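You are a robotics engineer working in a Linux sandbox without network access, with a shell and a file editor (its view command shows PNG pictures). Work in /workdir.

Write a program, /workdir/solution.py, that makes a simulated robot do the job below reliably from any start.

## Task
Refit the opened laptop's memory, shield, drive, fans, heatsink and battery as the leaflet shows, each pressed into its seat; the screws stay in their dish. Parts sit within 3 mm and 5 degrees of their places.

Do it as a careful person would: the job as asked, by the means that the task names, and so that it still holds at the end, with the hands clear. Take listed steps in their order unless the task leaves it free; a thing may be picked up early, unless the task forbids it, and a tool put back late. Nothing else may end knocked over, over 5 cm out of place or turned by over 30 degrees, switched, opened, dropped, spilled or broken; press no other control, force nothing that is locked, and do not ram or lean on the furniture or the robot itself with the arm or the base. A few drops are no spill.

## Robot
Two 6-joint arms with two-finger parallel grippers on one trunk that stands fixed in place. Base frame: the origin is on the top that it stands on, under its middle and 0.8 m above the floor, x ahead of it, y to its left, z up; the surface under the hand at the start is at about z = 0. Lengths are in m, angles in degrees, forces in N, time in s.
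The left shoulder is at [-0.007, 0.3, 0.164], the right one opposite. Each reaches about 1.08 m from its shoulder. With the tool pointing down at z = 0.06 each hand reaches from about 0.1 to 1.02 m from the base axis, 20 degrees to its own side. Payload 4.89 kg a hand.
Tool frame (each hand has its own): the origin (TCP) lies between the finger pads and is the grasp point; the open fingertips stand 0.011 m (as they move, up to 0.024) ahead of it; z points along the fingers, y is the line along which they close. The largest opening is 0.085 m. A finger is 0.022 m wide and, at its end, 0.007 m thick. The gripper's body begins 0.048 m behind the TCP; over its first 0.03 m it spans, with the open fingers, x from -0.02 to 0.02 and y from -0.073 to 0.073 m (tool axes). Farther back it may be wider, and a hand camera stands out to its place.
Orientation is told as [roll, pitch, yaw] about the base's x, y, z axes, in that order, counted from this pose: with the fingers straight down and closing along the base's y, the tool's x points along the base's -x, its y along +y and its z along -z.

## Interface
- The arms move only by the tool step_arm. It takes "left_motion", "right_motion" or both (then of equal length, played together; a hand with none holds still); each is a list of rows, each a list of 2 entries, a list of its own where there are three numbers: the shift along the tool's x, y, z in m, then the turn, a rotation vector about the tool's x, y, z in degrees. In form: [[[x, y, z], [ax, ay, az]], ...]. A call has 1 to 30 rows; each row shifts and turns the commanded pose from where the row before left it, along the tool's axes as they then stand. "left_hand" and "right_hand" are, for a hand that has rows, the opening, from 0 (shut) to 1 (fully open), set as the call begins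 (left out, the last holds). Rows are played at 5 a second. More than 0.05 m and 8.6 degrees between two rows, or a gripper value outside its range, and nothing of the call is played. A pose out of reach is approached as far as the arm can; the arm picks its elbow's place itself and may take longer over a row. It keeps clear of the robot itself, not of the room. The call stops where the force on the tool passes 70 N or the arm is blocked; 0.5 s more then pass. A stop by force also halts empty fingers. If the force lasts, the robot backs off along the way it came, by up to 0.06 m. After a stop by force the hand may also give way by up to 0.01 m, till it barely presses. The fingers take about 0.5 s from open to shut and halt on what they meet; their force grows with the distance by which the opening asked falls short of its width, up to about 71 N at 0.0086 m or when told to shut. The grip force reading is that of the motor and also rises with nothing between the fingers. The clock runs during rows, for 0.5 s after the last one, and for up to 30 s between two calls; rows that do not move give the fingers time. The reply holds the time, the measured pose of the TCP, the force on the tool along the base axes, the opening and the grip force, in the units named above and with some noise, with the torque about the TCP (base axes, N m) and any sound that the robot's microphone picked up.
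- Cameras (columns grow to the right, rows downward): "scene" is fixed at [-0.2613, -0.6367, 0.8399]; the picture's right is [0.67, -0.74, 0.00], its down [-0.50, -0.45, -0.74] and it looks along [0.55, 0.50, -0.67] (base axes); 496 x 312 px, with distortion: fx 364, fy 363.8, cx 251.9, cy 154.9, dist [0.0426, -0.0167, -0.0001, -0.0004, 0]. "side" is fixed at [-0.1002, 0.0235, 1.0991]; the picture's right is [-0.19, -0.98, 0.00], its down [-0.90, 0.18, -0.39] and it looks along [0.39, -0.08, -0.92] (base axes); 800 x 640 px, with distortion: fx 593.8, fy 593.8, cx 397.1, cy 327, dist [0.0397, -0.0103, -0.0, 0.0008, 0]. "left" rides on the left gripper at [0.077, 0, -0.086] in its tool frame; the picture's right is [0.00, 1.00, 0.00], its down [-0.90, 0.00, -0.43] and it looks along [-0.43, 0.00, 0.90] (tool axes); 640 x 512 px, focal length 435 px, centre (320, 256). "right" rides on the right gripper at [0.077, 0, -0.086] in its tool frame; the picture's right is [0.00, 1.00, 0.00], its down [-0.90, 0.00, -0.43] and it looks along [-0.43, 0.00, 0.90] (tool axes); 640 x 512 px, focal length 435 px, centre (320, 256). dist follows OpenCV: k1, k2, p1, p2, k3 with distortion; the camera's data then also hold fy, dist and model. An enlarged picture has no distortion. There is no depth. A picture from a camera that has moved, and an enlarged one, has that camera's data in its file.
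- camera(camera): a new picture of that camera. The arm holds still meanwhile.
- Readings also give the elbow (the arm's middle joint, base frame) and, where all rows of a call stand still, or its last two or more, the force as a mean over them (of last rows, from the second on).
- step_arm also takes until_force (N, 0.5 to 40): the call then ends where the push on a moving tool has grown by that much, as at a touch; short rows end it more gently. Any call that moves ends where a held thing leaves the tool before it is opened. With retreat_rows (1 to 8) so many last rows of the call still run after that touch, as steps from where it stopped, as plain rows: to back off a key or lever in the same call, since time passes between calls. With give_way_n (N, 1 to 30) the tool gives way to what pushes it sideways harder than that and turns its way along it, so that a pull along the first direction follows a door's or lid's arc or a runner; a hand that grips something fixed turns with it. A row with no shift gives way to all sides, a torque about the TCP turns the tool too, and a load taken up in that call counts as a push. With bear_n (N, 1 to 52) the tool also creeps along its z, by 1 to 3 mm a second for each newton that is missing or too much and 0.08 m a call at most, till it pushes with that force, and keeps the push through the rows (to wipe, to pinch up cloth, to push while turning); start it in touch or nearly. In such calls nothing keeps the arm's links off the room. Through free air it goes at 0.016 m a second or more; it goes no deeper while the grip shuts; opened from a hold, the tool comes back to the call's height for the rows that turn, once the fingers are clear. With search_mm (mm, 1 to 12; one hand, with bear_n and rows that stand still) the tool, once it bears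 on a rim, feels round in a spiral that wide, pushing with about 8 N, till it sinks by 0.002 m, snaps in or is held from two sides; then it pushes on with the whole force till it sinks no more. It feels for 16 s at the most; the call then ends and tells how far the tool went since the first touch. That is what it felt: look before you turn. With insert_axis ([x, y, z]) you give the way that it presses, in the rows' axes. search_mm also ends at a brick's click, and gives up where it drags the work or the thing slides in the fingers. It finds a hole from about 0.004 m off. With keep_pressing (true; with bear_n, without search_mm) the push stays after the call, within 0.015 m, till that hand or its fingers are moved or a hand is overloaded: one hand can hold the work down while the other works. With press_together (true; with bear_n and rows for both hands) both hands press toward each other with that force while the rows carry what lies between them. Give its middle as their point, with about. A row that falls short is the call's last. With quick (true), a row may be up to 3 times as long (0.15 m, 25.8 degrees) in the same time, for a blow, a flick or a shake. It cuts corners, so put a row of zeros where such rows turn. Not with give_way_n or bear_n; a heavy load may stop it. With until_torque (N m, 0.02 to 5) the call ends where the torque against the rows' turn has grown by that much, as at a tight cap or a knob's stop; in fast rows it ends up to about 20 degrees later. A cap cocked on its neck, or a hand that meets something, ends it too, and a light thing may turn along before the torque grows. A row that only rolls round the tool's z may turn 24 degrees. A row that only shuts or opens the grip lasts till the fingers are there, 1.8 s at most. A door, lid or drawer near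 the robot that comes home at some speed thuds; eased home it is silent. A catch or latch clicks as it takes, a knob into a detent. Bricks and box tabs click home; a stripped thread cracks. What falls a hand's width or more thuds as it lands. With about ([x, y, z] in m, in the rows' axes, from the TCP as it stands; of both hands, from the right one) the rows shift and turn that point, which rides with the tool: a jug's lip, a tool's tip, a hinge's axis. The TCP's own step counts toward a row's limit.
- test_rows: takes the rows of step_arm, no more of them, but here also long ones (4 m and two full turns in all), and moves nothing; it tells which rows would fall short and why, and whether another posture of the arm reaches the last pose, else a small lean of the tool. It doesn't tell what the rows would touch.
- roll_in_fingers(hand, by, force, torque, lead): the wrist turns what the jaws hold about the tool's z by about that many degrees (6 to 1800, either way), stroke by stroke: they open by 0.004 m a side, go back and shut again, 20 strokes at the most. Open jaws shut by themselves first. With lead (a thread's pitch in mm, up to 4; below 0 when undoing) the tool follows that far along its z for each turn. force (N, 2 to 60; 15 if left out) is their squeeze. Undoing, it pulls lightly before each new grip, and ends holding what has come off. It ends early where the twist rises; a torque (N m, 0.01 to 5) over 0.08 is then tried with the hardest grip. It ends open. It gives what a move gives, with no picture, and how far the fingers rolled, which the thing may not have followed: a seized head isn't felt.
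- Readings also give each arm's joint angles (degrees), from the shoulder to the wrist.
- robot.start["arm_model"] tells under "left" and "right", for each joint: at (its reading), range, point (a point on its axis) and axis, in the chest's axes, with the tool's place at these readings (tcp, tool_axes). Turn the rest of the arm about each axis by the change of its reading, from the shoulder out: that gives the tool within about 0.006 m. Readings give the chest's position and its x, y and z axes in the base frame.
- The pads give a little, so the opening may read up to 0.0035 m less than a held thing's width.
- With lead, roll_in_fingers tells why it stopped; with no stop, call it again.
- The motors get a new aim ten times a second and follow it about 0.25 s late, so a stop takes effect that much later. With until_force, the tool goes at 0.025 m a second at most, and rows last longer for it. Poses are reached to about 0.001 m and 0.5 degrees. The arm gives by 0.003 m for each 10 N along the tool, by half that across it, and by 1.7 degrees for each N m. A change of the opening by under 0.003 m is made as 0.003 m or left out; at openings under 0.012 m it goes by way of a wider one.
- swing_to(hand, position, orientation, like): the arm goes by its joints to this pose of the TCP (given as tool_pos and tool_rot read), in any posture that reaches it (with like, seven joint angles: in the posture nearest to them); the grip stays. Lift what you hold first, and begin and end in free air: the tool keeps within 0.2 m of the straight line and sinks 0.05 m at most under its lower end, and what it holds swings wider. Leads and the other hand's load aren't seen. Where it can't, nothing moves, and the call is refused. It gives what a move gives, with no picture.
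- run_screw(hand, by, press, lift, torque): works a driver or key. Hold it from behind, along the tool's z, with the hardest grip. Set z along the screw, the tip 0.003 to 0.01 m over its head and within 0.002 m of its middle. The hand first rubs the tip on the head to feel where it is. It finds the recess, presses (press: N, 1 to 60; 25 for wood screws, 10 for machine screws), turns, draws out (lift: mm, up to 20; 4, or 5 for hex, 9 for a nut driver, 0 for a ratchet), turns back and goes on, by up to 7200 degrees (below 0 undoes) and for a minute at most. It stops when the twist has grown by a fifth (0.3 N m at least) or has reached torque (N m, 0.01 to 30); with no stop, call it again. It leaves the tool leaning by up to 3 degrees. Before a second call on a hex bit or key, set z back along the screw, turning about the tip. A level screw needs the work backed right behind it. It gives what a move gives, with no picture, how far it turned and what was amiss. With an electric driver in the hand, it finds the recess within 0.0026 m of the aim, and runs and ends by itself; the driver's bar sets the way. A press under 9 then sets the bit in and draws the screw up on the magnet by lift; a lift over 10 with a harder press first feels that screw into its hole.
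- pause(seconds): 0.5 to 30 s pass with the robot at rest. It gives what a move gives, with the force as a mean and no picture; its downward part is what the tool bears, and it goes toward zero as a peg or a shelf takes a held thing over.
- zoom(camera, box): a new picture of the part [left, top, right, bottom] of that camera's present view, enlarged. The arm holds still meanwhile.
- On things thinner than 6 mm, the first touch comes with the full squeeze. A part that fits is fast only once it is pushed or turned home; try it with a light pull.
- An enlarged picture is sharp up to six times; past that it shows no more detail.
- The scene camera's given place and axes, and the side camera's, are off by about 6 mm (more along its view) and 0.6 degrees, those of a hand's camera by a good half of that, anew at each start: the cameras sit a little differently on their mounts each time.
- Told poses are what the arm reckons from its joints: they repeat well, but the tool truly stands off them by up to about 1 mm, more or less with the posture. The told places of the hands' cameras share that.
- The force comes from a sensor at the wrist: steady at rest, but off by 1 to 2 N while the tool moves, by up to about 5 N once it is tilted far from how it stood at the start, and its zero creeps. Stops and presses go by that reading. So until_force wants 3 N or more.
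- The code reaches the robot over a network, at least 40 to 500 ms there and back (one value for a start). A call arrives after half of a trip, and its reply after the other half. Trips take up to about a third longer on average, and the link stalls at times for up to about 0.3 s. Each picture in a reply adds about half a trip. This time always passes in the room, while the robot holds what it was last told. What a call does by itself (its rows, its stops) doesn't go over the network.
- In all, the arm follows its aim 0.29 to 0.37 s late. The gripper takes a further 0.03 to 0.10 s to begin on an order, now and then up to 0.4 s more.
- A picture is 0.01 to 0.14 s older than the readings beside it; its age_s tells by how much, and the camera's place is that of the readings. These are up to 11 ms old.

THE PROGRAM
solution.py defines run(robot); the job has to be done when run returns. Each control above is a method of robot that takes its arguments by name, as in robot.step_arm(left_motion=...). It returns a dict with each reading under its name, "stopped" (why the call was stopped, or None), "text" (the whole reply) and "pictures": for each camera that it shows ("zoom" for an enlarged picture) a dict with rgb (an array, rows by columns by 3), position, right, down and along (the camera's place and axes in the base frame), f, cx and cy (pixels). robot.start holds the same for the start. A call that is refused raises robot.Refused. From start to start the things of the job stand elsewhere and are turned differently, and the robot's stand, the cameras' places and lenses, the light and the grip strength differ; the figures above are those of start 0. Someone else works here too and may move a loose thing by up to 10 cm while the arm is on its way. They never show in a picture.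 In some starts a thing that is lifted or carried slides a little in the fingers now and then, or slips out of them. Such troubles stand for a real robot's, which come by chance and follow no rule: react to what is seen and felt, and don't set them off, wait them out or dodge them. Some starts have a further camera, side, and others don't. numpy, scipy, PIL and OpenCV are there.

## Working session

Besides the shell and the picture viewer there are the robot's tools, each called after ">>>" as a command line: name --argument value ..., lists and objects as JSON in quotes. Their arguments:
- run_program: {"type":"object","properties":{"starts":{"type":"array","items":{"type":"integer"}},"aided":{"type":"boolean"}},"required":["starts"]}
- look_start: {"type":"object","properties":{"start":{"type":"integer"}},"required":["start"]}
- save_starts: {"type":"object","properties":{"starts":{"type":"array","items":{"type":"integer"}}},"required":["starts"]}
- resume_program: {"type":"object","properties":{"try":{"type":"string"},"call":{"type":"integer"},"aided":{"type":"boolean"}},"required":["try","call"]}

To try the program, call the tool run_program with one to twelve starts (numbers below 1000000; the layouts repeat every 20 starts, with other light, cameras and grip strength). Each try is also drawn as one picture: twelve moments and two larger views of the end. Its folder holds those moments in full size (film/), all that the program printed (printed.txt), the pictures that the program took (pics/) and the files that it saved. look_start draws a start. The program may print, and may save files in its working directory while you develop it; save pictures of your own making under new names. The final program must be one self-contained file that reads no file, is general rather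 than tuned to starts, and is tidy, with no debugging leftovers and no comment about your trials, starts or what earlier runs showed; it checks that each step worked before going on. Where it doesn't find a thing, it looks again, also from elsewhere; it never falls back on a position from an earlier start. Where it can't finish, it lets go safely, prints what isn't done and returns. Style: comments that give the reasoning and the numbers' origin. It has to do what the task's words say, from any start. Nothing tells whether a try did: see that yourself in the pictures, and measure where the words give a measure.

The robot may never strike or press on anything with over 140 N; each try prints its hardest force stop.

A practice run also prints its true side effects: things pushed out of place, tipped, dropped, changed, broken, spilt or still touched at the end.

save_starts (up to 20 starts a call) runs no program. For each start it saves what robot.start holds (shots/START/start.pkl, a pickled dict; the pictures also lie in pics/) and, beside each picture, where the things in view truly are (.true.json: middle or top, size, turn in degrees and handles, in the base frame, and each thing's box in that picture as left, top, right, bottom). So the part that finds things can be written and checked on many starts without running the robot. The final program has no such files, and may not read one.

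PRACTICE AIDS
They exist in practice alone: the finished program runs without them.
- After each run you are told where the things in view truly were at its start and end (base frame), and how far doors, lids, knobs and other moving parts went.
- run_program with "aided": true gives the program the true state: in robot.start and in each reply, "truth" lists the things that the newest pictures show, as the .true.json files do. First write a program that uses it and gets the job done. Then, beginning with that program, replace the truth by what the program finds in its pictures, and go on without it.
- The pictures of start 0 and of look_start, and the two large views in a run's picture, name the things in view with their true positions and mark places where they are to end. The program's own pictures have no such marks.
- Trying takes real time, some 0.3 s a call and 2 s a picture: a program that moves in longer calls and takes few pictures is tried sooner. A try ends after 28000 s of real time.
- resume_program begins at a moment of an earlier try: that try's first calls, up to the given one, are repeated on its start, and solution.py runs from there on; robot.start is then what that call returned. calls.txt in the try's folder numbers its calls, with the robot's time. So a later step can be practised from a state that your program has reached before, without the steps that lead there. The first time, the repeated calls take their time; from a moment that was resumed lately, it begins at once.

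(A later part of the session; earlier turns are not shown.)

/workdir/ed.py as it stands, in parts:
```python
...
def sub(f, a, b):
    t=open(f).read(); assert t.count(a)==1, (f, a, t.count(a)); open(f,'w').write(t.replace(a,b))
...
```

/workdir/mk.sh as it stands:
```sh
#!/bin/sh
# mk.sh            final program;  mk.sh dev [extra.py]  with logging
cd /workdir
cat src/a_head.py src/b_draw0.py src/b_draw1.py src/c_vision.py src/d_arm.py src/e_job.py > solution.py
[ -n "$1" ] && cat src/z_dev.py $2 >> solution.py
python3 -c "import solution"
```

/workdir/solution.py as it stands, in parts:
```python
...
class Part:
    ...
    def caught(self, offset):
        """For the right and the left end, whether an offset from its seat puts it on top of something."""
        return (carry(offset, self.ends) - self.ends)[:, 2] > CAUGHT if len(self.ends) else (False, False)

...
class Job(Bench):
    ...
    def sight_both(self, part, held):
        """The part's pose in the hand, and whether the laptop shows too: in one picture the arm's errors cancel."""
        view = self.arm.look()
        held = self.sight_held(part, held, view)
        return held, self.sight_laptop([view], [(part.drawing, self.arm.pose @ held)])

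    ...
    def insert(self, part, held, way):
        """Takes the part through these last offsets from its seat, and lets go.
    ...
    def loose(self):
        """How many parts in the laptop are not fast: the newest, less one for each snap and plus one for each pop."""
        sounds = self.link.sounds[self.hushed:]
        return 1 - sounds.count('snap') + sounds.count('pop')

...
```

```bash
cd /workdir && cat src/d_arm.py
```

```text
# ---------------------------------------------------------------- the arms
# A hand's frame is its tool frame turned half round y: z points up the fingers, and yaw 0, lean 0 is straight down.

TO_TOOL = np.array([-1, 1, -1])
STILL = [[0, 0, 0], [0, 0, 0]]
OPEN, FINGER = 0.085, 0.022  # the widest opening, and a finger's breadth
TOUCH = 3.5  # N, just over the force reading's error in motion
CAMERA = np.array([-0.077, 0, 0.086])  # the hand camera's place in the hand's frame
UPPER_ARM, FOREARM = 0.425, 0.392  # from the arm model
SHORTEST, LONGEST = 0.166, 0.79  # from shoulder to wrist: the elbow folds to 164 degrees, and is not to be stretched
BERTH = 0.1  # the robot keeps a hand's camera and knuckles this far from the middle of a column or shoulder
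PARKED = 165  # heading of the idle arm: 5 degrees short of its stop, with its shoulder turned away from the bench
# A shelf hangs over the bench from this x and z on; the wrist's joints are 0.06 m thick round their middles.
SHELF, ROOM = np.array([0.5, 0.48]), 0.08
CLEAR = 0.09  # TCP height at which the empty fingers pass over everything on the bench


def between(start, end, least=1):
    """At least so many poses up to the end, no farther apart than a row may step (0.05 m, 8.6 degrees)."""
    step = inverse(start) @ end
    count = max(least, int(max(np.linalg.norm(step[:3, 3]) / 0.045, np.linalg.norm(turn_of(step)) / 8)) + 1)
    return [start @ frame(step[:3, 3] * share, turn_of(step) * share) for share in np.linspace(0, 1, count + 1)[1:]]


class Link:
    """The line to the robot: its latest readings, and every sound so far."""

    def __init__(self, robot):
        self.robot, self.now, self.sounds = robot, robot.start, []

    def call(self, name, **arguments):
        try:
            reply = getattr(self.robot, name)(**arguments)
        except self.robot.Refused as refusal:
            raise Trouble(f'{name} was refused: {refusal}') from refusal
        self.now = {**self.now, **reply}
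        for text in reply['text'].splitlines():
            if text.startswith('heard'):
                self.sounds += re.findall('snap|pop', text)
        return reply


class Arm:
    def __init__(self, link, name):
        self.link, self.name = link, name
        self.side = 1 if name == 'left' else -1
        start = link.robot.start
        bases = {hand: np.add(start['chest position'], model['point'][0]) for hand, model in start['arm_model'].items()}
        self.base, self.other_base = bases[name], bases['right' if name == 'left' else 'left']
        self.mount, self.calibrated = np.eye(4), False

    def read(self, what):
        return self.link.now[f'{self.name}_{what}']

    @property
    def pose(self):
        return leaning(self.read('tool_pos'), *self.read('tool_rot')[::-1])

    @property
    def width(self):
        return self.read('grip_width')

    @property
    def tip(self):
        return carry(self.pose, -UP * tip_ahead(self.width))

    def look(self):
        picture = self.link.call('camera', camera=self.name)['pictures'][self.name]
        return View(picture, self.mount, self.pose, self.width)

    def posture(self, pose):
        """What a pose needs: the heading of the arm's plane, the span from shoulder to wrist, and room by the shelf.

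        From the arm model: the wrist is 0.242 m up the hand, 0.134 m beside the arm's plane, on a 0.1 m link.
        """
        wrist = carry(pose, UP * 0.242) - self.base
        heading = np.arctan2(wrist[1], wrist[0]) + self.side * np.arcsin(min(1, 0.134 / np.hypot(*wrist[:2])))
        ahead = np.array([np.cos(heading), np.sin(heading), 0])
        link = np.cross(np.cross(UP, ahead), pose[:3, 2])
        bend = wrist - 0.1 * link / np.linalg.norm(link)
        reach = ahead * (bend @ ahead) + UP * bend[2]
        span = np.linalg.norm(reach)
        along = np.clip((UPPER_ARM ** 2 - FOREARM ** 2 + span ** 2) / (2 * span), 0, UPPER_ARM)
        elbow = (along * reach + np.sqrt(UPPER_ARM ** 2 - along ** 2) * np.cross(reach, np.cross(UP, ahead))) / span
        joints = self.base + np.vstack([wrist, bend, np.linspace(elbow, reach, 7)])
        room = np.linalg.norm(np.maximum(SHELF - joints[:, ::2], 0), axis=1).min()
        return np.degrees(heading), span if bend @ ahead > 0.05 else 0., room

    def crowded(self, pose, width, margin=0.):
        """The base of the arm whose column or shoulder, 0.138 m to its side, the hand would come too close to."""
        hand = carry(pose, [CAMERA, (0, 0.03 + width / 2, 0.05), (0, -0.03 - width / 2, 0.05)])
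        for base, bearing in ((self.base, self.posture(pose)[0] - 90 * self.side),
                              (self.other_base, (90 - PARKED) * self.side)):
            body = np.linspace([base, base], [base * [1, 1, 0], carry(level(base, bearing), (0.138, 0, 0))], 8)
            if np.linalg.norm(hand[:, None] - body.reshape(-1, 3), axis=2).min() < BERTH + margin:
                return base

    def reaches(self, pose, width=OPEN):
        heading, span, room = self.posture(pose)
        return (SHORTEST + 0.004 < span < LONGEST and abs(wrap(yaw_of(pose) - heading)) < 165 and room > ROOM + 0.004
                and self.crowded(pose, width + 0.006) is None)

    def unwound(self, pose):
        """Position, yaw, lean and roll, with the yaw counted as the last joint has to turn for it."""
        roll, lean, yaw = Rotation.from_matrix(pose[:3, :3]).as_euler('xyz', degrees=True)
        heading = self.posture(pose)[0]
        return np.r_[pose[:3, 3], heading + wrap(yaw - heading), lean, roll]

    def rows(self, rows, width=None, **options):
        """Plays the rows; gives why the robot stopped them, or None."""
        if width is not None:
            options[f'{self.name}_hand'] = float(np.clip(width / OPEN, 0, 1))
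        for first in range(0, len(rows), 30):
            stopped = self.link.call('step_arm', **{f'{self.name}_motion': rows[first:first + 30]}, **options)['stopped']
            if stopped:
                return stopped

    def row(self, shift, turn=(0, 0, 0)):
        """The row for a shift and a turn along the base's axes."""
        return [(TO_TOOL * (np.asarray(step) @ self.pose[:3, :3])).tolist() for step in (shift, turn)]

    def follow(self, poses, width=None, **options):
        start = self.pose
        poses = [pose for a, b in zip([start] + poses, poses) for pose in between(a, b)]
        steps = [inverse(a) @ b for a, b in zip([start] + poses, poses)]
        rows = [[(TO_TOOL * step[:3, 3]).tolist(), (TO_TOOL * turn_of(step)).tolist()] for step in steps]
        stopped = self.rows(rows + [STILL], width, **options) or ''
        # Out of reach the arm falls short without a word, so its arrival is checked.
        if np.linalg.norm((self.pose - poses[-1])[:3, 3]) < 0.005:
            return
        if 'left the tool' in stopped:
            raise Slip('the load shifted')
        if not stopped:
            raise Short(f'the {self.name} hand fell short')
        back = (start - self.pose)[:3, 3]
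        self.shift(back * min(1, 0.03 / (np.linalg.norm(back) + MM)))
        raise Trouble(f'the {self.name} hand did not arrive: {stopped}')

    def ease(self, pose, width, margin):
        """Shifts a pose, a millimetre at a time, until the shelf, the robot's body and the arm's length allow it."""
        for _ in range(300):
            _, span, room = self.posture(pose)
            base = self.base if span < SHORTEST else self.crowded(pose, width, margin)
            if room < ROOM:
                way = np.array([-1., 0, -1])
            elif base is not None:
                way = (pose[:3, 3] - base) * [1, 1, 0]
            elif span > LONGEST + 0.015:
                way = (self.base - pose[:3, 3]) * [1, 1, 0]
            else:
                break
            pose = frame(MM * way / np.linalg.norm(way)) @ pose
        return pose

    def way_to(self, goal, width, stride, margin, near):
        """Poses as nearly in line as the arm allows; unless they are near an end, they give its body a margin more."""
        start, end = self.unwound(self.pose), self.unwound(goal)
        scale = np.repeat([1, 0.005], 3)  # a degree counts as 5 mm
        count = np.linalg.norm(((end - start) * scale).reshape(2, 3), axis=1).max() / stride
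        steps = np.linspace(start, end, int(count) + 2)[1:]
        from_ends = np.linalg.norm(np.delete((steps[:, None] - [start, end]) * scale, 2, axis=2), axis=2).min(1)
        return [self.ease(leaning(step[:3], *step[3:]), width, np.clip(distance - near, 0, margin))
                for step, distance in zip(steps, from_ends)]

    def move(self, goal, width=None, stride=0.03, **options):
        """Where the robot will not go the close way round itself, a wider one is tried."""
        try:
            self.follow(self.way_to(goal, width or self.width, stride, 0.02, 0.02), width, **options)
        except Short:
            self.follow(self.way_to(goal, width or self.width, stride, 0.06, 0), width, **options)

    def travel(self, goal, height, width=None, stride=0.03):
        """Up, across with the TCP at least this high, and down; the fingers change their opening up there."""
        for pose in self.pose, goal:
            if pose[2, 3] < height - 0.005:
                self.move(raised(pose, height - pose[2, 3]), width if pose is goal else None, stride)
        self.move(goal, width, stride)

    def settle(self, goal):
        """The last millimetres: the arm takes aims in whole millimetres and half degrees, so only those are asked."""
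        for _ in range(4):
            shift = np.round((goal - self.pose)[:3, 3] / (1.05 * MM)) * MM
            turn = np.round(turn_of(goal @ inverse(self.pose)) / 0.55) * 0.5
            if not (shift.any() or turn.any()):
                return
            self.rows([self.row(shift, turn), STILL])

    def descend(self, goal):
        """To a pose close over something: in line with it first, then down; gives whether a touch ended that early."""
        above = raised(goal, self.pose[2, 3] - goal[2, 3])
        if np.linalg.norm((above - self.pose)[:2, 3]) > 0.002 or np.linalg.norm(turn_of(above @ inverse(self.pose))) > 1:
            self.move(above, stride=0.006)
        touched = self.lower(self.pose[2, 3] - goal[2, 3], 0.003)
        if not touched:
            self.settle(goal)
        return touched

    def shift(self, way, stride=0.01, width=None, **options):
        count = int(np.linalg.norm(way) / stride) + 1
        return self.rows([self.row(np.divide(way, count))] * count, width, **options)

    def lower(self, depth, stride=0.001):
        """Straight down by whole millimetres; gives whether it touched something on the way."""
        return depth > 0.5 * MM and bool(self.shift(-UP * round(depth, 3), stride, until_force=TOUCH))

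    def bearing(self, force):
        """The options with which rows keep up a downward push."""
        return {'bear_n': force, 'insert_axis': self.row(-UP)[0]}

    def push(self, force):
        """Under load the arm spreads outward with 0.3 of the force; giving way keeps that from dragging the work."""
        self.rows([STILL] * 8, give_way_n=2, **self.bearing(force))

    def fingers(self, width):
        return self.rows([STILL] * 3, width)

    def around(self, radius, bearing, height=0.28):
        return level(carry(level(self.base * [1, 1, 0], bearing), (radius, 0, height)), bearing)

    def swing(self, bearing):
        """Round its own base on a tight circle, which stays in front of the shelf and above the bench's things."""
        start = np.degrees(np.arctan2(*(self.pose[:2, 3] - self.base[:2])[::-1]))
        height = max(self.pose[2, 3], 0.12)
        self.travel(self.around(0.3, start, height), height, OPEN)
        self.move(self.around(0.3, start))
        self.follow([self.around(0.3, step) for step in np.linspace(start, bearing, int(abs(bearing - start) / 7) + 2)[1:]])

    def park(self):
        """Out to its side, so that the other arm can work right up to this one's base."""
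        self.swing(125 * self.side)
        self.move(self.around(0.45, (PARKED - 17) * self.side))  # at this radius the arm heads 17 degrees farther round

    def unpark(self):
        self.move(self.around(0.3, 125 * self.side))
        self.swing(0)

    def draw_back(self):
        """Away from the shelf, level, and outward so that the hands do not meet."""
        back = self.pose[0, 3] - 0.32
        if back > 0:
            self.shift(np.array([-back, 0.4 * back * self.side, 0]), 0.03)

    def lookouts(self, point, distance, yaws, leans):
        """The poses in reach from which the point shows above the fingers."""
        poses = [leaning((0, 0, 0), yaw, lean) for lean in leans for yaw in yaws]
        for pose in poses:
            # The upper middle of the picture lies 14 degrees ahead of the fingers' direction.
            pose[:3, 3] = point - carry(pose, CAMERA + distance * np.array([0.24, 0, -0.97]))
        return [pose for pose in poses if self.reaches(pose)]
```

```bash
cd /workdir && sed -n 1,340p src/e_job.py
```

```text
# ---------------------------------------------------------------- the parts
# Outlines alone fit look-alikes too (a blue module, a black drive, the shield's own bed), and fit either way round.
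# These tests tell them apart; each ratio lies between what the thing itself gives and what they give.

def green_with_label(colours):
    red, green, blue = np.median(colours(-10, -6, -25, 25), 0)
    label, chip = colours(-1, 5, 20, 26), colours(-1, 5, -27, -21)
    return green > 1.1 * max(red, blue) and label.mean() > 1.1 * chip.mean()


def teal_with_sticker(colours):
    red, green, blue = np.median(colours(-4, 4, -25, 25), 0)
    contacts, sticker = (np.median(colours(*patch)[:, 0]) for patch in ((-8, 8, 38.3, 38.8), (3.6, 8, -36.7, -32.4)))
    return min(green, blue) > 1.3 * red and contacts > 1.5 * red and sticker > 1.9 * red


def plain_with_mark(colours):
    lid = colours(-16, -2, -30, 30).mean(1)
    mark, around = colours(3, 7, -8.5, -5.5), colours(-1, 11, -13, -1)
    return lid.std() < 0.15 * lid.mean() and np.median(mark) < 0.95 * np.median(around)


def brown_plate(colours):
    plate, hub = np.median(colours(-42, -28, -12, 12), 0), np.median(colours(-7, 7, -7, 7), 0)
    return plate[0] / plate[2] > 1.17 * hub[0] / hub[2]  # against the grey hub, which shares the light's colour


def black_plate(colours):
    return not brown_plate(colours)


def dark_with_label(colours):
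    body = [np.median(colours(-25, 25, y, y + 5)) for y in (-139, -90, 134)]  # beyond and before the label, other end
    return np.median(colours(-12, 12, -127, -97)) > 2 * max(body)


class Grip:
    """A way to take a part: x, y (mm) and yaw of the hand on it, the width between the pads, and the least lean."""

    def __init__(self, x, y, yaw, width, lean=0, least_overlap=3):
        self.pose, self.width, self.lean = level((x * MM, y * MM, -OVERLAP), yaw), width * MM, lean
        self.opening = min(self.width + 0.007, OPEN)
        # Upright fingers ride up over an edge under 3 mm; leaning ones reach down with a corner, which bites.
        self.least_overlap = (1.2 if lean else least_overlap) * MM

    def hold(self, turn, lean):
        """The hand's pose in the part's frame, turned half round or not, and leaning about the closing line."""
        # The strip in which a leaning pad meets the part is centred on the grip.
        strip = np.sign(lean) * min(FINGER, OVERLAP / np.tan(np.radians(abs(lean) or 1))) / 2
        return self.pose @ level((0, 0, 0), turn) @ frame((strip, 0, 0)) @ on_tips(lean, self.width)


def board_grips(length, breadth):
    """By its ends, for which its seat has room; lying flat on something, with leaning fingers wherever they fit."""
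    return [Grip(0, 0, 0, length), Grip(0, 0, 90, breadth, LEAN), Grip(0, 0, 0, length, LEAN),
            *(Grip(0, side * length / 4, 90, breadth, LEAN) for side in (-1, 1))]


def grips_along(x, y, yaw, width, shift, least_overlap=3):
    """One grip, then the same with leaning fingers, and shifted either way along the gripped edges."""
    way = np.array([np.cos(np.radians(yaw)), np.sin(np.radians(yaw))])
    return [Grip(*(x, y) + side * shift * way, yaw, width, lean, least_overlap)
            for lean in (0, LEAN) for side in (0, -1, 1)]


class Part:
    """Lengths are given in mm.

    seat: x, y, z and yaw of the part in the laptop, once it has snapped in. grips: in the order of trying.
    squeeze: how much narrower than the part the jaws are asked to be, at about 7 N a millimetre.
    release: the offset from its seat at which it is let go, with the fingertips just clear of what stands beside it.
    middle: where to push it home. ends: the right and the left one, if they have slots of their own.
    carry: the height of its top on the way. slides: near its seat there is little room to grip it again.
    way: the offsets from its seat through which it goes in, if not straight down. hover: the height over the first
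    of them, or over the release, from which on its far ends may touch.
    """

    def __init__(self, name, drawing, test, seat, grips, release=(0, 0, 0), middle=(0, 0, 0), ends=(),
                 squeeze=2.8, carry=52, slides=False, way=None, hover=5):
        self.name, self.drawing, self.test, self.grips, self.slides = name, drawing, test, grips, slides
        self.seat = level(np.multiply(seat[:3], MM), seat[3])
        self.way = way or [frame(np.multiply(release, MM))]
        self.squeeze, self.hover, self.carry = np.multiply((squeeze, hover, carry), MM)
        self.middle, self.ends = np.multiply(middle, MM), np.reshape(ends, (-1, 3)) * MM
        # How it lies when it leans on the laptop's rim or on a rest, with one edge 14 mm higher than the other.
        breadth, length = np.degrees(np.arcsin(0.014 / np.ptp(drawing.outline, axis=0)[:2]))
        self.slants = [frame(turn=np.multiply(side, turn)) for turn in ((length, 0, 0), (0, breadth, 0)) for side in (-1, 1)]

    def miss(self, offset):
        """How far an offset from its seat puts its worst corner aside."""
        return np.linalg.norm((carry(offset, self.drawing.outline) - self.drawing.outline)[:, :2], axis=1).max()

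    def caught(self, offset):
        """For the right and the left end, whether an offset from its seat puts it on top of something."""
        return (carry(offset, self.ends) - self.ends)[:, 2] > CAUGHT if len(self.ends) else (False, False)

    def looks_right(self, view, pose):
        return self.test is None or self.test(lambda *patch: view.colours(pose, *patch))


def on_tips(lean, width):
    """The pose of a leaning hand whose fingertips' lowest edge is at the origin."""
    return frame(turn=(0, lean, 0)) @ frame((-np.sign(lean) * FINGER / 2, 0, tip_ahead(width)))


def tipped(x, y, z, tilt, yaw=0.):
    """An offset (mm, degrees) of the heatsink from its seat, turned about its left fin so that its right end is up."""
    return frame((x * MM, y * MM + 0.17, z * MM), (-tilt, 0, yaw)) @ frame((0, -0.17, 0))


# The heatsink's fins go between the fans and the side walls, with less play than the arm's aim is good to.
THREADING = [
    # Something overhangs the place of the left fin's front corner. So that fin goes down along the wall 7 mm farther
    # back, is held to the floor by the spring of its pipe, and is slid forward under it.
    tipped(-7, 1, 0, 2.5), tipped(-7, 1, -2, 2.5), tipped(0.5, 1, -2, 2.5, -0.3),
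    # The right fin is only laid on the edge of its fan, 5 mm up, and is rubbed into its slot afterwards.
    tipped(0.6, 0.9, -1, 1, -0.25)]

OVERLAP = 0.0043  # of the fingertips below a part's top: its rest is 5 mm down
LEAN = 16  # degrees, from which on the fingers' corners hold a 2 mm board that lies flat
PROUD, CAUGHT = 0.001, 0.0023  # a part that has not snapped in stands 1.1 mm higher, one caught on an edge 2.5 or more

FANS = [Part('brown fan', BROWN_FAN, brown_plate, (-16.2, 119.2, 14, 0.9), grips_along(-6.2, -2.7, 1.2, 69.3, 7),
             release=(0, 0, 1), middle=(-28, 0, 0)),
        Part('black fan', BLACK_FAN, black_plate, (-17.6, -115.5, 14, 0.1), grips_along(-6.2, 2.3, -1.5, 70.8, 7),
             release=(0, 0, 1), middle=(-28, 0, 0))]

# In the leaflet's order. Seats: screw holes over their bosses, the rest as the leaflet's view from above has them.
PARTS = [
    Part('memory', MEMORY, green_with_label, (-72.9, 29.9, 12.1, 0.2), board_grips(67.2, 30),
         release=(0, 0, 4), middle=(2, 0, 0.9), slides=True),
    # The drive's seat is flush with the laptop's rim, on which it would hang; so it is aimed a little wide of that.
    Part('drive', DRIVE, teal_with_sticker, (-111.1, -4.3, 12.8, 0.2), board_grips(80, 21.8),
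         release=(0.8, 0, 5.5), middle=(3, 0, 0), slides=True),
    Part('shield', SHIELD, plain_with_mark, (-74.9, 29.9, 14.4, 0), board_grips(74, 41.8),
         release=(0, 0, 2), slides=True),
    *FANS,
    Part('heatsink', HEATSINK, None, (-37.7, -1.5, 14.1, 0.07), grips_along(-44.1, -82, 90.6, 16, 8, least_overlap=1.5),
         middle=(12.5, 5, 0.2), ends=[(18, -161, 0.3), (18, 165, 0.3)], squeeze=6, hover=9, way=THREADING),
    # The battery passes over an antenna lead that stands 50 mm high.
    Part('battery', BATTERY, dark_with_label, (72.8, -3.1, 14.7, 0), grips_along(0, 0, -90, 62, 25),
         release=(0, 0, 6), squeeze=5, carry=68, slides=True),
]


# ---------------------------------------------------------------- finding things

LIKELY = 0.45  # share of fitting edges worth a closer look: clutter gives about 0.4, the thing itself 0.55 to 1


class Bench:
    """What is known of the laptop and the parts, and the means to look for them."""

    def __init__(self, robot):
        self.link = Link(robot)
        self.arms = [Arm(self.link, 'left'), Arm(self.link, 'right')]
        self.laptop = None
        self.places = {}  # where each part was last seen
        self.seated = {}  # where each fitted part sits in the laptop
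        self.overviews = collections.deque(maxlen=6)  # the latest wide pictures of the bench
        self.covered = set()  # the strips of the bench that have been looked at
        self.tried = set()  # the grips that failed where the part now lies

    def use(self, arm):
        if arm is not self.arm:
            self.arm.park()
            self.arm = arm
            arm.unpark()

    def covers(self, laptop):
        return [(part.drawing, laptop @ pose) for part, pose in self.seated.items()]

    def look_from(self, pose):
        self.arm.travel(pose, CLEAR, OPEN)
        return self.arm.look()

    def close_views(self, point, distance):
        """Two pictures of a point, if possible from ways 20 degrees apart, which tells its height to 0.3 mm."""
        poses = self.arm.lookouts(point, distance, (-25, 25, 0, -55, 55), (4, 12, -4, 20, -12, 28, -20, -28))
        if not poses:
            return []
        eyes = [carry(pose, CAMERA) for pose in poses]
        apart = np.minimum(np.linalg.norm(eyes - eyes[0], axis=1), distance * np.radians(20))
        return [self.look_from(poses[0]), self.look_from(poses[apart.argmax()])]

    def overview(self, arm, y, x=0.3, lean=12):
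        """A picture of half a metre of the bench, if that arm can take it."""
        pose = leaning((x, y, 0.3), 0, lean)
        if arm.reaches(pose):
            self.use(arm)
            self.overviews.append(self.look_from(pose))
            self.covered.add((arm, y, x, lean))
            yield self.overviews[-1]

    def wide_views(self, last):
        """Pictures in which to search: round where a thing was last, those at hand, then the whole bench anew."""
        at_hand = list(self.overviews)
        slants = (0.3, 12), (0.3, -8), (0.24, 22)  # x and lean for the bench's middle, its back and its front
        if last is not None:
            for slant in slants:
                yield from self.overview(self.arm, last[1, 3], *slant)
        yield from reversed(at_hand)
        left, right = self.arms
        strips = [(left, -0.3), (left, 0.2), (left, 0.5), (left, 0.8), (left, -0.05), (right, -0.55), (right, -0.8)]
        for slant in slants:
            for strip in sorted(strips, key=lambda strip: strip + slant in self.covered):
                yield from self.overview(*strip, *slant)

    def spot_laptop(self, view):
        for start in view.anywhere(LAPTOP, 0, 2):
            pose, share = fit(LAPTOP, start, [view], self.covers(start), play=(0.006, 1.5), whole=0.3)
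            if share > LIKELY:
                return pose

    def spot_part(self, part, view):
        if part in view.searched:
            return None
        view.searched.add(part)
        starts = [start @ level((0, 0, 0), turn) for start in view.anywhere(part.drawing, 0.015, 12) for turn in (0, 180)]
        found = [fit(part.drawing, start, [view], play=(0.006, 3), whole=0.8) for start in starts]
        found = [(pose, share) for pose, share in found if share > LIKELY and part.looks_right(view, pose)]
        return max(found, key=lambda item: item[1])[0] if found else None

    def find_laptop(self):
        last = self.laptop
        if last is None or not self.calibrate(last):
            guesses = (self.spot_laptop(view) for view in self.wide_views(last))
            if not any(self.calibrate(guess) for guess in guesses if guess is not None):
                raise Lost('the laptop is nowhere to be seen')

    def calibrate(self, guess):
        """Measures the laptop and how the camera sits on the hand: it lies flat, in one place, in every view."""
        arm, sightings = self.arm, []
        poses = [pose for yaw in (-70, 0, 70, -35, 35) for pose in
                 arm.lookouts(carry(guess, (-0.02, 0, 0.01)), 0.25, [yaw], (12, 20, 28, 4, -4, -12, -20))[:1]]
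        for view in map(self.look_from, poses[:3]):
            seen, share = locate(LAPTOP, guess, [view], 0.02, 4, self.covers(guess), play=(0.005, 1))
            if share > LIKELY:
                sightings.append((view.told, inverse(view.camera) @ seen))
        if len(sightings) < 3:
            return False
        corners = np.array([(x, y, 0.01) for x in (-0.08, 0.06) for y in (-0.1, 0.1)])

        def posed(x):
            return frame(x[:3] * MM, x[3:6]), level(guess[:3, 3] * [1, 1, 0] + x[6:9] * MM, yaw_of(guess) + x[9])

        def gaps(x):
            mount, laptop = posed(x)
            return np.ravel([carry(told @ mount @ seen, corners) - carry(laptop, corners) for told, seen in sightings])

        # The mount is good to about 4 mm and 0.4 degrees, a sighting to 0.4 mm, the bench's height to 0.2 mm.
        x = least_squares(lambda x: np.r_[gaps(x) / (0.4 * MM), x[:3] / 4, x[3:6] / 0.4, x[8] / 0.2], np.zeros(10)).x
        if abs(gaps(x)).max() > 0.002:  # it was moved between the pictures
            return False
        arm.mount[:], self.laptop = posed(x)
        arm.calibrated = True
        return True

    def sight_laptop(self, views, covers):
        """Follows the loose laptop over a few millimetres; gives whether these pictures show it there."""
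        pose, share = locate(LAPTOP, self.laptop, views, 0.006, 2, self.covers(self.laptop) + covers,
                             play=(0.0007, 0.15), whole=0.08)
        if share > LIKELY:
            self.laptop = pose
        return share > LIKELY

    def lose_laptop(self):
        self.arm.calibrated = False  # so that it is looked for afresh
        raise Trouble('the laptop is not where it was')

    def plan(self, hold, poses, width, least=0):
        """The arm, and its hold(turn, lean), that reach a part at all these poses with the least lean; or no hold."""
        options = []
        for arm, turn in itertools.product(self.arms, (0, 180)):
            for lean in (side * lean for lean in range(least, 33, 2) for side in (-1, 1)):
                hands = [steadied(pose) @ hold(turn, lean) for pose in poses]
                if all(tilt_of(hand) < 45 and arm.reaches(raised(hand, height), width)
                       for hand in hands for height in (0, 0.035, 0.07)):
                    # With the camera on the robot's side of the hand it stays clear of the leaflet.
                    behind = sum(max(0, abs(yaw_of(hand)) - 100) for hand in hands)
                    cost = abs(lean) + 6 * (arm is not self.arm) + 0.2 * behind + 5 * (turn != 0)
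                    options.append((cost, arm, hold(turn, lean)))
                    break
        return min(options, key=lambda option: option[0])[1:] if options else (self.arm, None)

    def plan_carry(self, part, pose):
        """The arm, the first untried grip and the hold with which the part can go from there to its seat."""
        for grip in (grip for grip in part.grips if grip not in self.tried):
            arm, hold = self.plan(grip.hold, [pose, self.laptop @ part.seat], grip.width + 0.005, grip.lean)
            if hold is not None:
                return arm, grip, hold
        return self.plan_touch(flat(pose), 0)[0], None, None

    def plan_touch(self, place, width):
        return self.plan(lambda turn, lean: level((0, 0, 0), turn) @ on_tips(lean, width), [place], width)

    def employ(self, arm):
        """Goes on with this arm, whose camera has to have measured the laptop."""
        self.use(arm)
        if not arm.calibrated:
            self.find_laptop()

    def confirm(self, part, guess):
        """Close pictures of the place, and the part's pose in them, or None."""
        self.employ(self.plan_carry(part, guess)[0])
        views = self.close_views(guess[:3, 3], max(0.19, 1.6 * part.drawing.size))
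        best, best_share = None, LIKELY
        # It may have dropped since: to the height of the laptop's inside and of the rests, to the bench, or in between.
        starts = [level((*guess[:2, 3], height), yaw_of(guess)) for height in (guess[2, 3], 0.015, 0.005, 0.011)]
        for start in starts[:3] + [starts[3] @ slant for slant in part.slants] if views else ():
            pose, share = locate(part.drawing, start, views, 0.015, 8, play=(0.006, 3 + tilt_of(start) / 3))
            if share > best_share and any(part.looks_right(view, pose) for view in views):
                best, best_share = pose, share
            if best_share > 0.75:
                break
        return views, best

    def find(self, part):
        """Two close pictures of the part; its pose is then in places."""
        last = self.places.get(part)
        for guess in itertools.chain([last], (self.spot_part(part, view) for view in self.wide_views(last))):
            for _ in range(2):
                if guess is None:
                    break
                views, pose = self.confirm(part, guess)
                if pose is not None:
                    self.places[part] = pose
                    return views
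                guess = self.spot_part(part, views[0]) if views else None  # it may lie just beside
        raise Lost(f'the {part.name} is nowhere to be seen')


# ---------------------------------------------------------------- the job

LANE = 0.12  # from the laptop's middle: parts from behind it pass here, between the leaflet and the antenna lead
PUSHES = (10, 25, 52)  # N: push fits take up to 45, and the force reading may be 5 off
EFFORTS = (1, 2, 3) + 6 * (1,)  # how many of those the neighbours get: tight ones may unseat each other for a while
ROUNDS = 30  # of looking and acting for one part: three do without mishap, and a mishap costs about four
```

```bash
cd /workdir && sed -n 340,671p src/e_job.py
```

```text
class Job(Bench):
    def __init__(self, robot):
        super().__init__(robot)
        self.grip = None  # the one in use
        self.taken = None  # the poses of the hand and of the part where it took what it now holds
        self.hushed = 0  # how many sounds had been heard when all parts in the laptop were last known to be fast

    def offset(self, part, pose):
        return inverse(self.laptop @ part.seat) @ pose

    def inspect(self, part):
        """Finds the part; gives two pictures of it, and its offset from its seat."""
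        self.employ(self.arm)
        views = self.find(part)
        pose = self.places[part]
        if np.linalg.norm(self.offset(part, pose)[:3, 3]) < 0.03 and not self.sight_laptop(views, [(part.drawing, pose)]):
            self.lose_laptop()
        return views, self.offset(part, pose)

    def feel(self, part):
        if abs(self.arm.width - self.grip.width) > 0.003 or self.arm.read('grasp_force') < 3:
            raise Trouble(f'the {part.name} is not between the fingers')

    def grasp(self, part, hold, views):
        """Shuts the fingers on the part; gives its pose in the hand's frame."""
        arm, grip = self.arm, self.grip
        arm.travel(raised(self.places[part] @ hold, 0.024), CLEAR, grip.opening)
        close = arm.look()
        if fit(part.drawing, self.places[part], [close])[1] < 0.5 * fit(part.drawing, self.places[part], views)[1]:
            raise Trouble(f'the {part.name} is not where it was')
        pose = self.places[part] = locate(part.drawing, self.places[part], views + [close], 0.003, 3)[0]
        goal = steadied(pose) @ hold
        # The fingertips come down as they shut. So the open ones feel for that room first, and rise by as much again.
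        advance = round(tip_ahead(grip.width) - tip_ahead(grip.opening), 3)
        if not arm.descend(raised(goal, 0.008)):
            arm.lower(0.008 + advance)
        if OVERLAP - advance - (arm.pose - goal)[2, 3] < grip.least_overlap:
            raise Trouble(f'the fingers find no room beside the {part.name}')
        if advance:
            arm.shift(UP * advance)
        arm.fingers(grip.width - part.squeeze)
        self.feel(part)
        self.taken = arm.pose, pose.copy()
        return inverse(arm.pose) @ pose

    def pick(self, part, grip, hold, views):
        """Takes the part up; gives its pose in the hand's frame."""
        self.grip = grip
        self.tried.add(grip)
        arm, held, pose = self.arm, self.grasp(part, hold, views), self.places[part]
        arm.shift(UP * 0.008, 0.002)
        self.bring(part, held, raised(pose, max(0.02, part.carry - pose[2, 3])), 0.01)
        held = self.sight_held(part, held, arm.look())
        self.tried.clear()
        return held

    def bring(self, part, held, pose, stride):
        """Moves the held part to a pose. A jolt may be taken for its loss, so the fingers are asked before giving up."""
        for _ in range(3):
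            try:
                self.arm.move(pose @ inverse(held), stride=stride)
                return
            except Slip:
                pass
            finally:
                self.places[part] = self.arm.pose @ held
                self.feel(part)
        raise Trouble(f'the {part.name} keeps shifting in the fingers')

    def sight_held(self, part, held, view):
        self.feel(part)
        hand = self.arm.pose
        pose, share = locate(part.drawing, hand @ held, [view], 0.006, 6, play=(0.0005, 0.7), whole=0.1)
        if share < 0.35:
            raise Trouble(f'the {part.name} does not show in the hand as it was taken')
        return inverse(hand) @ pose

    def sight_both(self, part, held):
        """The part's pose in the hand, and whether the laptop shows too: in one picture the arm's errors cancel."""
        view = self.arm.look()
        held = self.sight_held(part, held, view)
        return held, self.sight_laptop([view], [(part.drawing, self.arm.pose @ held)])

    def approach(self, part, held):
        """Carries the part over its seat and makes sure that the laptop is still there."""
        arm = self.arm
        start, seat = flat(arm.pose @ held), self.laptop @ part.seat
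        start[2, 3] = height = max(start[2, 3], part.carry)
        stops, (x, y, _) = [start], carry(inverse(self.laptop), start[:3, 3])
        if x > LANE:
            stops += [level(carry(self.laptop, (LANE, along, height)), yaw_of(start)) for along in (y, part.seat[1, 3])]
        # A long part makes any big turn over the laptop's middle.
        if part.drawing.size > 0.1 and abs(wrap(yaw_of(start) - yaw_of(seat))) > 15:
            stops += [level((*self.laptop[:2, 3], height), yaw_of(pose)) for pose in (start, seat)]
        over = raised(seat, height - seat[2, 3])
        for stop in stops + [over]:
            self.bring(part, held, stop, 0.02)
        held, seen = self.sight_both(part, held)
        if not seen:  # a hand that leans far looks along the laptop rather than into it
            self.bring(part, held, level((*self.laptop[:2, 3], 0.12), yaw_of(seat)), 0.02)
            held, seen = self.sight_both(part, held)
            self.bring(part, held, over, 0.02)
        if not seen:
            self.lose_laptop()
        return held

    def place(self, part, held):
        arm, held = self.arm, self.approach(part, held)
        for height, slack, tries in (part.hover + 0.007, 0.002, 2), (part.hover, 0.0009, 6):
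            for attempt in range(tries):
                goal = raised(self.laptop @ part.seat @ part.way[0], height) @ inverse(held)
                if attempt > 1:  # each approach leaves the arm up to 0.5 mm and 0.25 degrees off, anew
                    arm.move(raised(goal, 0.004) @ level((0, 0, 0), 2 * (-1) ** attempt))
                arm.descend(goal)
                held = self.sight_both(part, held)[0]
                offset = inverse(raised(self.laptop @ part.seat @ part.way[0], height)) @ arm.pose @ held
                if part.miss(offset) < slack + 0.0001 * attempt:
                    break
        if arm.lower(height + offset[2, 3]):
            arm.shift(UP * MM)  # fingertips that bear on something would catch on it as they open
        self.insert(part, held, part.way[1:])

    def insert(self, part, held, way):
        """Takes the part through these last offsets from its seat, and lets go.

        They are played in one go: aiming anew from an arm that friction has bent would overshoot when it comes free.
        """
        hands = [self.laptop @ part.seat @ offset @ inverse(held) for offset in way]
        self.places[part] = self.laptop @ part.seat
        if hands:
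            self.taken = None  # from here on it is better left than lifted out
            self.arm.follow([pose for a, b in zip([self.arm.pose] + hands, hands) for pose in between(a, b, 4) + [b, b]])
        self.let_go()

    def shuffle(self, part, grip, hold, views, offset):
        """Puts the heatsink in again without lifting it out: its left fin would hook the fan, and the laptop with it."""
        self.grip = grip
        self.tried.add(grip)
        held = self.grasp(part, hold, views)
        self.tried.clear()
        self.taken = None
        # The right fin is lifted first: drawn along in its slot, it would turn the fan and drag the laptop.
        # A left fin that is in already is not drawn back, which would pull its fan loose.
        left_is_in = np.linalg.norm(carry(offset, part.ends[1]) - part.ends[1]) < CAUGHT
        _, back, forward, down = part.way
        self.insert(part, self.sight_both(part, held)[0], [forward, down] if left_is_in else [forward, back, forward, down])

    def let_go(self):
        """Opens only a little before rising: a finger that met the rim would push the loose laptop along."""
        arm, self.taken = self.arm, None
        width = arm.width + 0.003
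        for _ in range(4):
            if not arm.fingers(width):
                break
            arm.shift(UP * MM)  # a fingertip has caught on something
        if arm.pose[2, 3] < CLEAR:
            arm.shift(UP * 0.04)

    def recover(self, part):
        """After a trouble: what is still held goes back to where it was taken, and the hand comes up empty."""
        arm = self.arm
        if self.taken is not None and arm.read('grasp_force') > 3:
            hand, self.places[part] = self.taken
            with contextlib.suppress(Trouble):
                arm.travel(raised(hand, 0.01), hand[2, 3] + 0.04, stride=0.02)
            arm.lower(arm.tip[2], 0.002)
        self.let_go()

    def height(self):
        """Of the shut fingertips' lowest edge."""
        return self.arm.tip[2] - FINGER / 2 * abs(self.arm.pose[2, 0])

    def touch(self, part, spot, width=0):
        """Sets the fingertips, this far apart along the part's y, on a spot of its top."""
        place = level(carry(self.places[part], spot), yaw_of(self.places[part]))
        arm, hold = self.plan_touch(place, width)
        if hold is None:
            raise Trouble(f'neither hand reaches the {part.name}')
        self.use(arm)
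        arm.travel(raised(place @ hold, 0.02), CLEAR, width)
        if not (arm.descend(raised(place @ hold, 0.005)) or arm.lower(0.016)):
            raise Trouble(f'the {part.name} is not under the fingers')

    def slide(self, part):
        """Draws the part to its seat under the fingertips, whose rubber holds better than what it lies on."""
        self.touch(part, (0, 0, 0), min(OPEN, np.ptp(part.drawing.outline[:, 1]) - 0.022))  # spread, to turn it too
        arm = self.arm
        goal = flat(self.laptop @ part.seat @ part.way[-1]) @ inverse(flat(self.places[part])) @ arm.pose
        goal[2, 3] = arm.pose[2, 3]
        arm.move(goal, stride=0.003, **arm.bearing(4))
        arm.shift(UP * 0.03, 0.005)

    def rub(self, part):
        """Circles with the fingertips on the right fin until it drops off the edge of its fan into its slot."""
        self.touch(part, part.ends[0])
        self.arm.rows([STILL] * 3, search_mm=3, **self.arm.bearing(15))
        self.arm.push(2)
        self.arm.shift(UP * 0.03, 0.005)

    def nudge(self, part, turn):
        """Drags a part that no grip takes 30 mm on: off what it leans on, or else away from the laptop's rim."""
        pose = self.places[part]
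        inside = all(abs(carry(inverse(self.laptop), pose[:3, 3]))[:2] < LAPTOP.outline[:, :2].max(0))
        way = [1, 1, 0] * (pose[:3, 2] if tilt_of(pose) > 5 else (self.laptop - pose)[:3, 3] * (1 if inside else -1))
        way = carry(level((0, 0, 0), turn), 0.03 * way / np.linalg.norm(way))
        self.tried.clear()
        self.touch(part, (0, 0, 0))
        self.arm.shift(way, 0.003, **self.arm.bearing(4))
        self.places[part] = frame(way / 2) @ pose  # it may or may not have followed
        self.arm.shift(UP * 0.03, 0.005)

    def loose(self):
        """How many parts in the laptop are not fast: the newest, less one for each snap and plus one for each pop."""
        sounds = self.link.sounds[self.hushed:]
        return 1 - sounds.count('snap') + sounds.count('pop')

    def popped(self):
        return 'pop' in self.link.sounds[self.hushed:]

    def proud(self, part, spot):
        """How high over its seated place the spot under the fingertips stands."""
        return self.height() - carry(self.laptop @ part.seat, spot)[2]

    def bear_down(self, part, spot, forces):
        """Pushes harder and harder until something snaps, and lifts the hand."""
        before, force = self.loose(), 0
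        for harder in forces:
            # What is caught on an edge is not forced: if it gave way, the strained arm would strike it home.
            if self.loose() < before or (force and self.proud(part, spot) > CAUGHT):
                break
            force = harder
            self.arm.push(force)
        # Eased off by steps: an arm that springs back all at once drags the part out of its seat again.
        for step in [step for step in (25, 10, 2) if step < force]:
            self.arm.push(step)
        self.arm.shift(UP * 0.03, 0.005)

    def press(self, part, forces):
        """Presses the part's middle; gives how proud that stood at first."""
        self.touch(part, part.middle)
        proud = self.proud(part, part.middle)
        self.bear_down(part, part.middle, forces)
        return proud

    def press_others(self, effort, allowed):
        """A pop does not tell which part came loose, so they are pressed in turn until no more than allowed are."""
        for other in sorted(self.seated, key=lambda other: other not in FANS):  # the fans come loose most easily
            if self.loose() > allowed and self.popped() and (other in FANS or effort == 3):
                self.places[other] = self.laptop @ self.seated[other]
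                self.press(other, PUSHES[:effort])

    def fasten(self, part, offset):
        """Presses the part in, and again those that it has levered out; gives whether all of them are fast."""
        if part.caught(offset)[1]:  # pictures often show the left fin too high, so it is felt for
            self.touch(part, part.ends[1])
            proud = self.proud(part, part.ends[1])
            self.arm.shift(UP * 0.03, 0.005)
            if proud > 2 * PROUD:
                return False
        for effort in EFFORTS:
            heard = len(self.link.sounds)
            self.press_others(effort, 1)
            if self.loose() > 0 or effort == 1:
                proud = self.press(part, PUSHES)
                if proud > PROUD and self.loose() > 0 and len(self.link.sounds) == heard:
                    return False
                self.press_others(effort, 0)
            if self.loose() <= 0:
                return True
            if len(self.link.sounds) == heard and (effort == 3 or not self.popped()):
                return True  # all is down and takes the full push in silence: a snap went unheard
        return False

    def refit(self, part):
        """Looks, does what the part's place calls for, and looks again, until it is fast in its seat."""
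        fast, pressed, slides, rubs, searches = False, False, 0, 0, 0
        turns = itertools.cycle((0, 70, -70))
        self.tried.clear()
        for _ in range(ROUNDS):
            try:
                views, offset = self.inspect(part)
                miss = part.miss(offset)
                if fast and miss < 0.003:
                    self.seated[part], self.hushed = part.seat @ offset, len(self.link.sounds)
                    return
                arm, grip, hold = self.plan_carry(part, self.places[part])
                hung, fast = part.caught(offset)[0], False
                if hung and miss < 0.003 and rubs < 2:
                    pressed, rubs = False, rubs + 1
                    self.rub(part)
                elif not (hung or pressed) and miss < (0.002 if self.loose() > 0 else 0.003):  # seats draw it in from there
                    fast, pressed = self.fasten(part, offset), True
                elif part.slides and slides < 3 and miss < (0.012 if grip else 0.03):
                    pressed, slides = False, slides + 1
                    self.slide(part)
                elif grip is None:
                    self.nudge(part, next(turns))
                elif arm is not self.arm:
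                    continue  # the next look is the other hand's
                elif miss < 0.008 and len(part.ends):
                    pressed, rubs = False, 0
                    self.shuffle(part, grip, hold, views, offset)
                else:
                    pressed, slides, rubs = False, 0, 0
                    self.place(part, self.pick(part, grip, hold, views))
            except Trouble as trouble:
                print(f'{part.name}: {trouble}')
                with contextlib.suppress(Trouble):
                    self.recover(part)
                searches += isinstance(trouble, Lost)
                if searches == 2:
                    raise
        raise Trouble(f'the {part.name} does not go into its seat')

    def begin(self):
        """The left arm works first; the right one makes room."""
        for arm in self.arms:
            arm.draw_back()
        self.arms[1].park()


def run(robot):
    job = Job(robot)
    try:
        job.begin()
        for part in PARTS:
            job.refit(part)
        print('All parts are refitted.')
    except Trouble as trouble:  # each step has let go and raised the hand before it gives up
        print(f'Stopped: {trouble}. Not refitted:', ', '.join(part.name for part in PARTS if part not in job.seated))
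```

```bash
cd /workdir && cat ed.py && python3 - <<'EOF'
from ed import *
sub(D, "BERTH = 0.1  # the robot keeps", "BERTH = 0.108  # the robot keeps")
sub(E, """        self.insert(part, self.sight_both(part, held)[0], [forward, down] if left_is_in else [forward, back, forward, down])
""", """        way = [forward, down] if left_is_in else [forward, back, forward, down]
        self.insert(part, self.sight_both(part, held)[0], way)
""")
sub(E, """                elif not (hung or pressed) and miss < (0.002 if self.loose() > 0 else 0.003):  # seats draw it in from there
""", """                elif not (hung or pressed) and miss < near:
""")
sub(E, """                hung, fast = part.caught(offset)[0], False
""", """                hung, fast = part.caught(offset)[0], False
                near = 0.002 if self.loose() > 0 else 0.003  # a seat draws its part in from there
""")
EOF
./mk.sh && awk 'length>120 {print FILENAME": "FNR": "length}' solution.py; wc -l solution.py; python3 -m pyflakes solution.py 2>/dev/null | head; cat t_berth.py | head -40
```

```text
A,C,D,E,Z=['/workdir/src/%s.py'%f for f in('a_head','c_vision','d_arm','e_job','z_dev')]
def sub(f, a, b):
    t=open(f).read(); assert t.count(a)==1, (f, a, t.count(a)); open(f,'w').write(t.replace(a,b))
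def cut(f, a, b, new):
    t=open(f).read(); i=t.index(a); j=t.index(b,i) if b else len(t); open(f,'w').write(t[:i]+new+t[j:])
solution.py: 191: 126
solution.py: 245: 125
solution.py: 539: 121
solution.py: 616: 121
solution.py: 651: 124
solution.py: 763: 125
solution.py: 896: 122
solution.py: 1033: 122
solution.py: 1075: 121
solution.py: 1149: 121
solution.py: 1153: 121
1349 solution.py
import solution as s, numpy as np, pickle, types
from solution import *
st=pickle.load(open('shots/0/start.pkl','rb'))
for name,(x,y) in dict(A=(0.3,-0.3),A2=(0.29,-0.3),B=(0.35,0.05),C=(0.3,0.3),C2=(0.29,0.3)).items():
  for berth in (0.1,0.105,0.11,0.115,0.12):
    s.BERTH=berth
    job=Job(types.SimpleNamespace(start=st)); job.laptop=level((x,y,0)); out=[]
    for p in PARTS:
        a,g,h=job.plan_carry(p,job.laptop@p.seat); a2,h2=job.plan_touch(job.laptop@p.seat@frame(p.middle),0)
        out.append('%s %s/%s'%(p.name[:5],'--' if g is None else '%s%d:%d'%(a.name[0],p.grips.index(g),round(tilt_of(h))),'--' if h2 is None else '%s%d'%(a2.name[0],round(tilt_of(h2)))))
    print(name,berth,*out,sep='  ')
```

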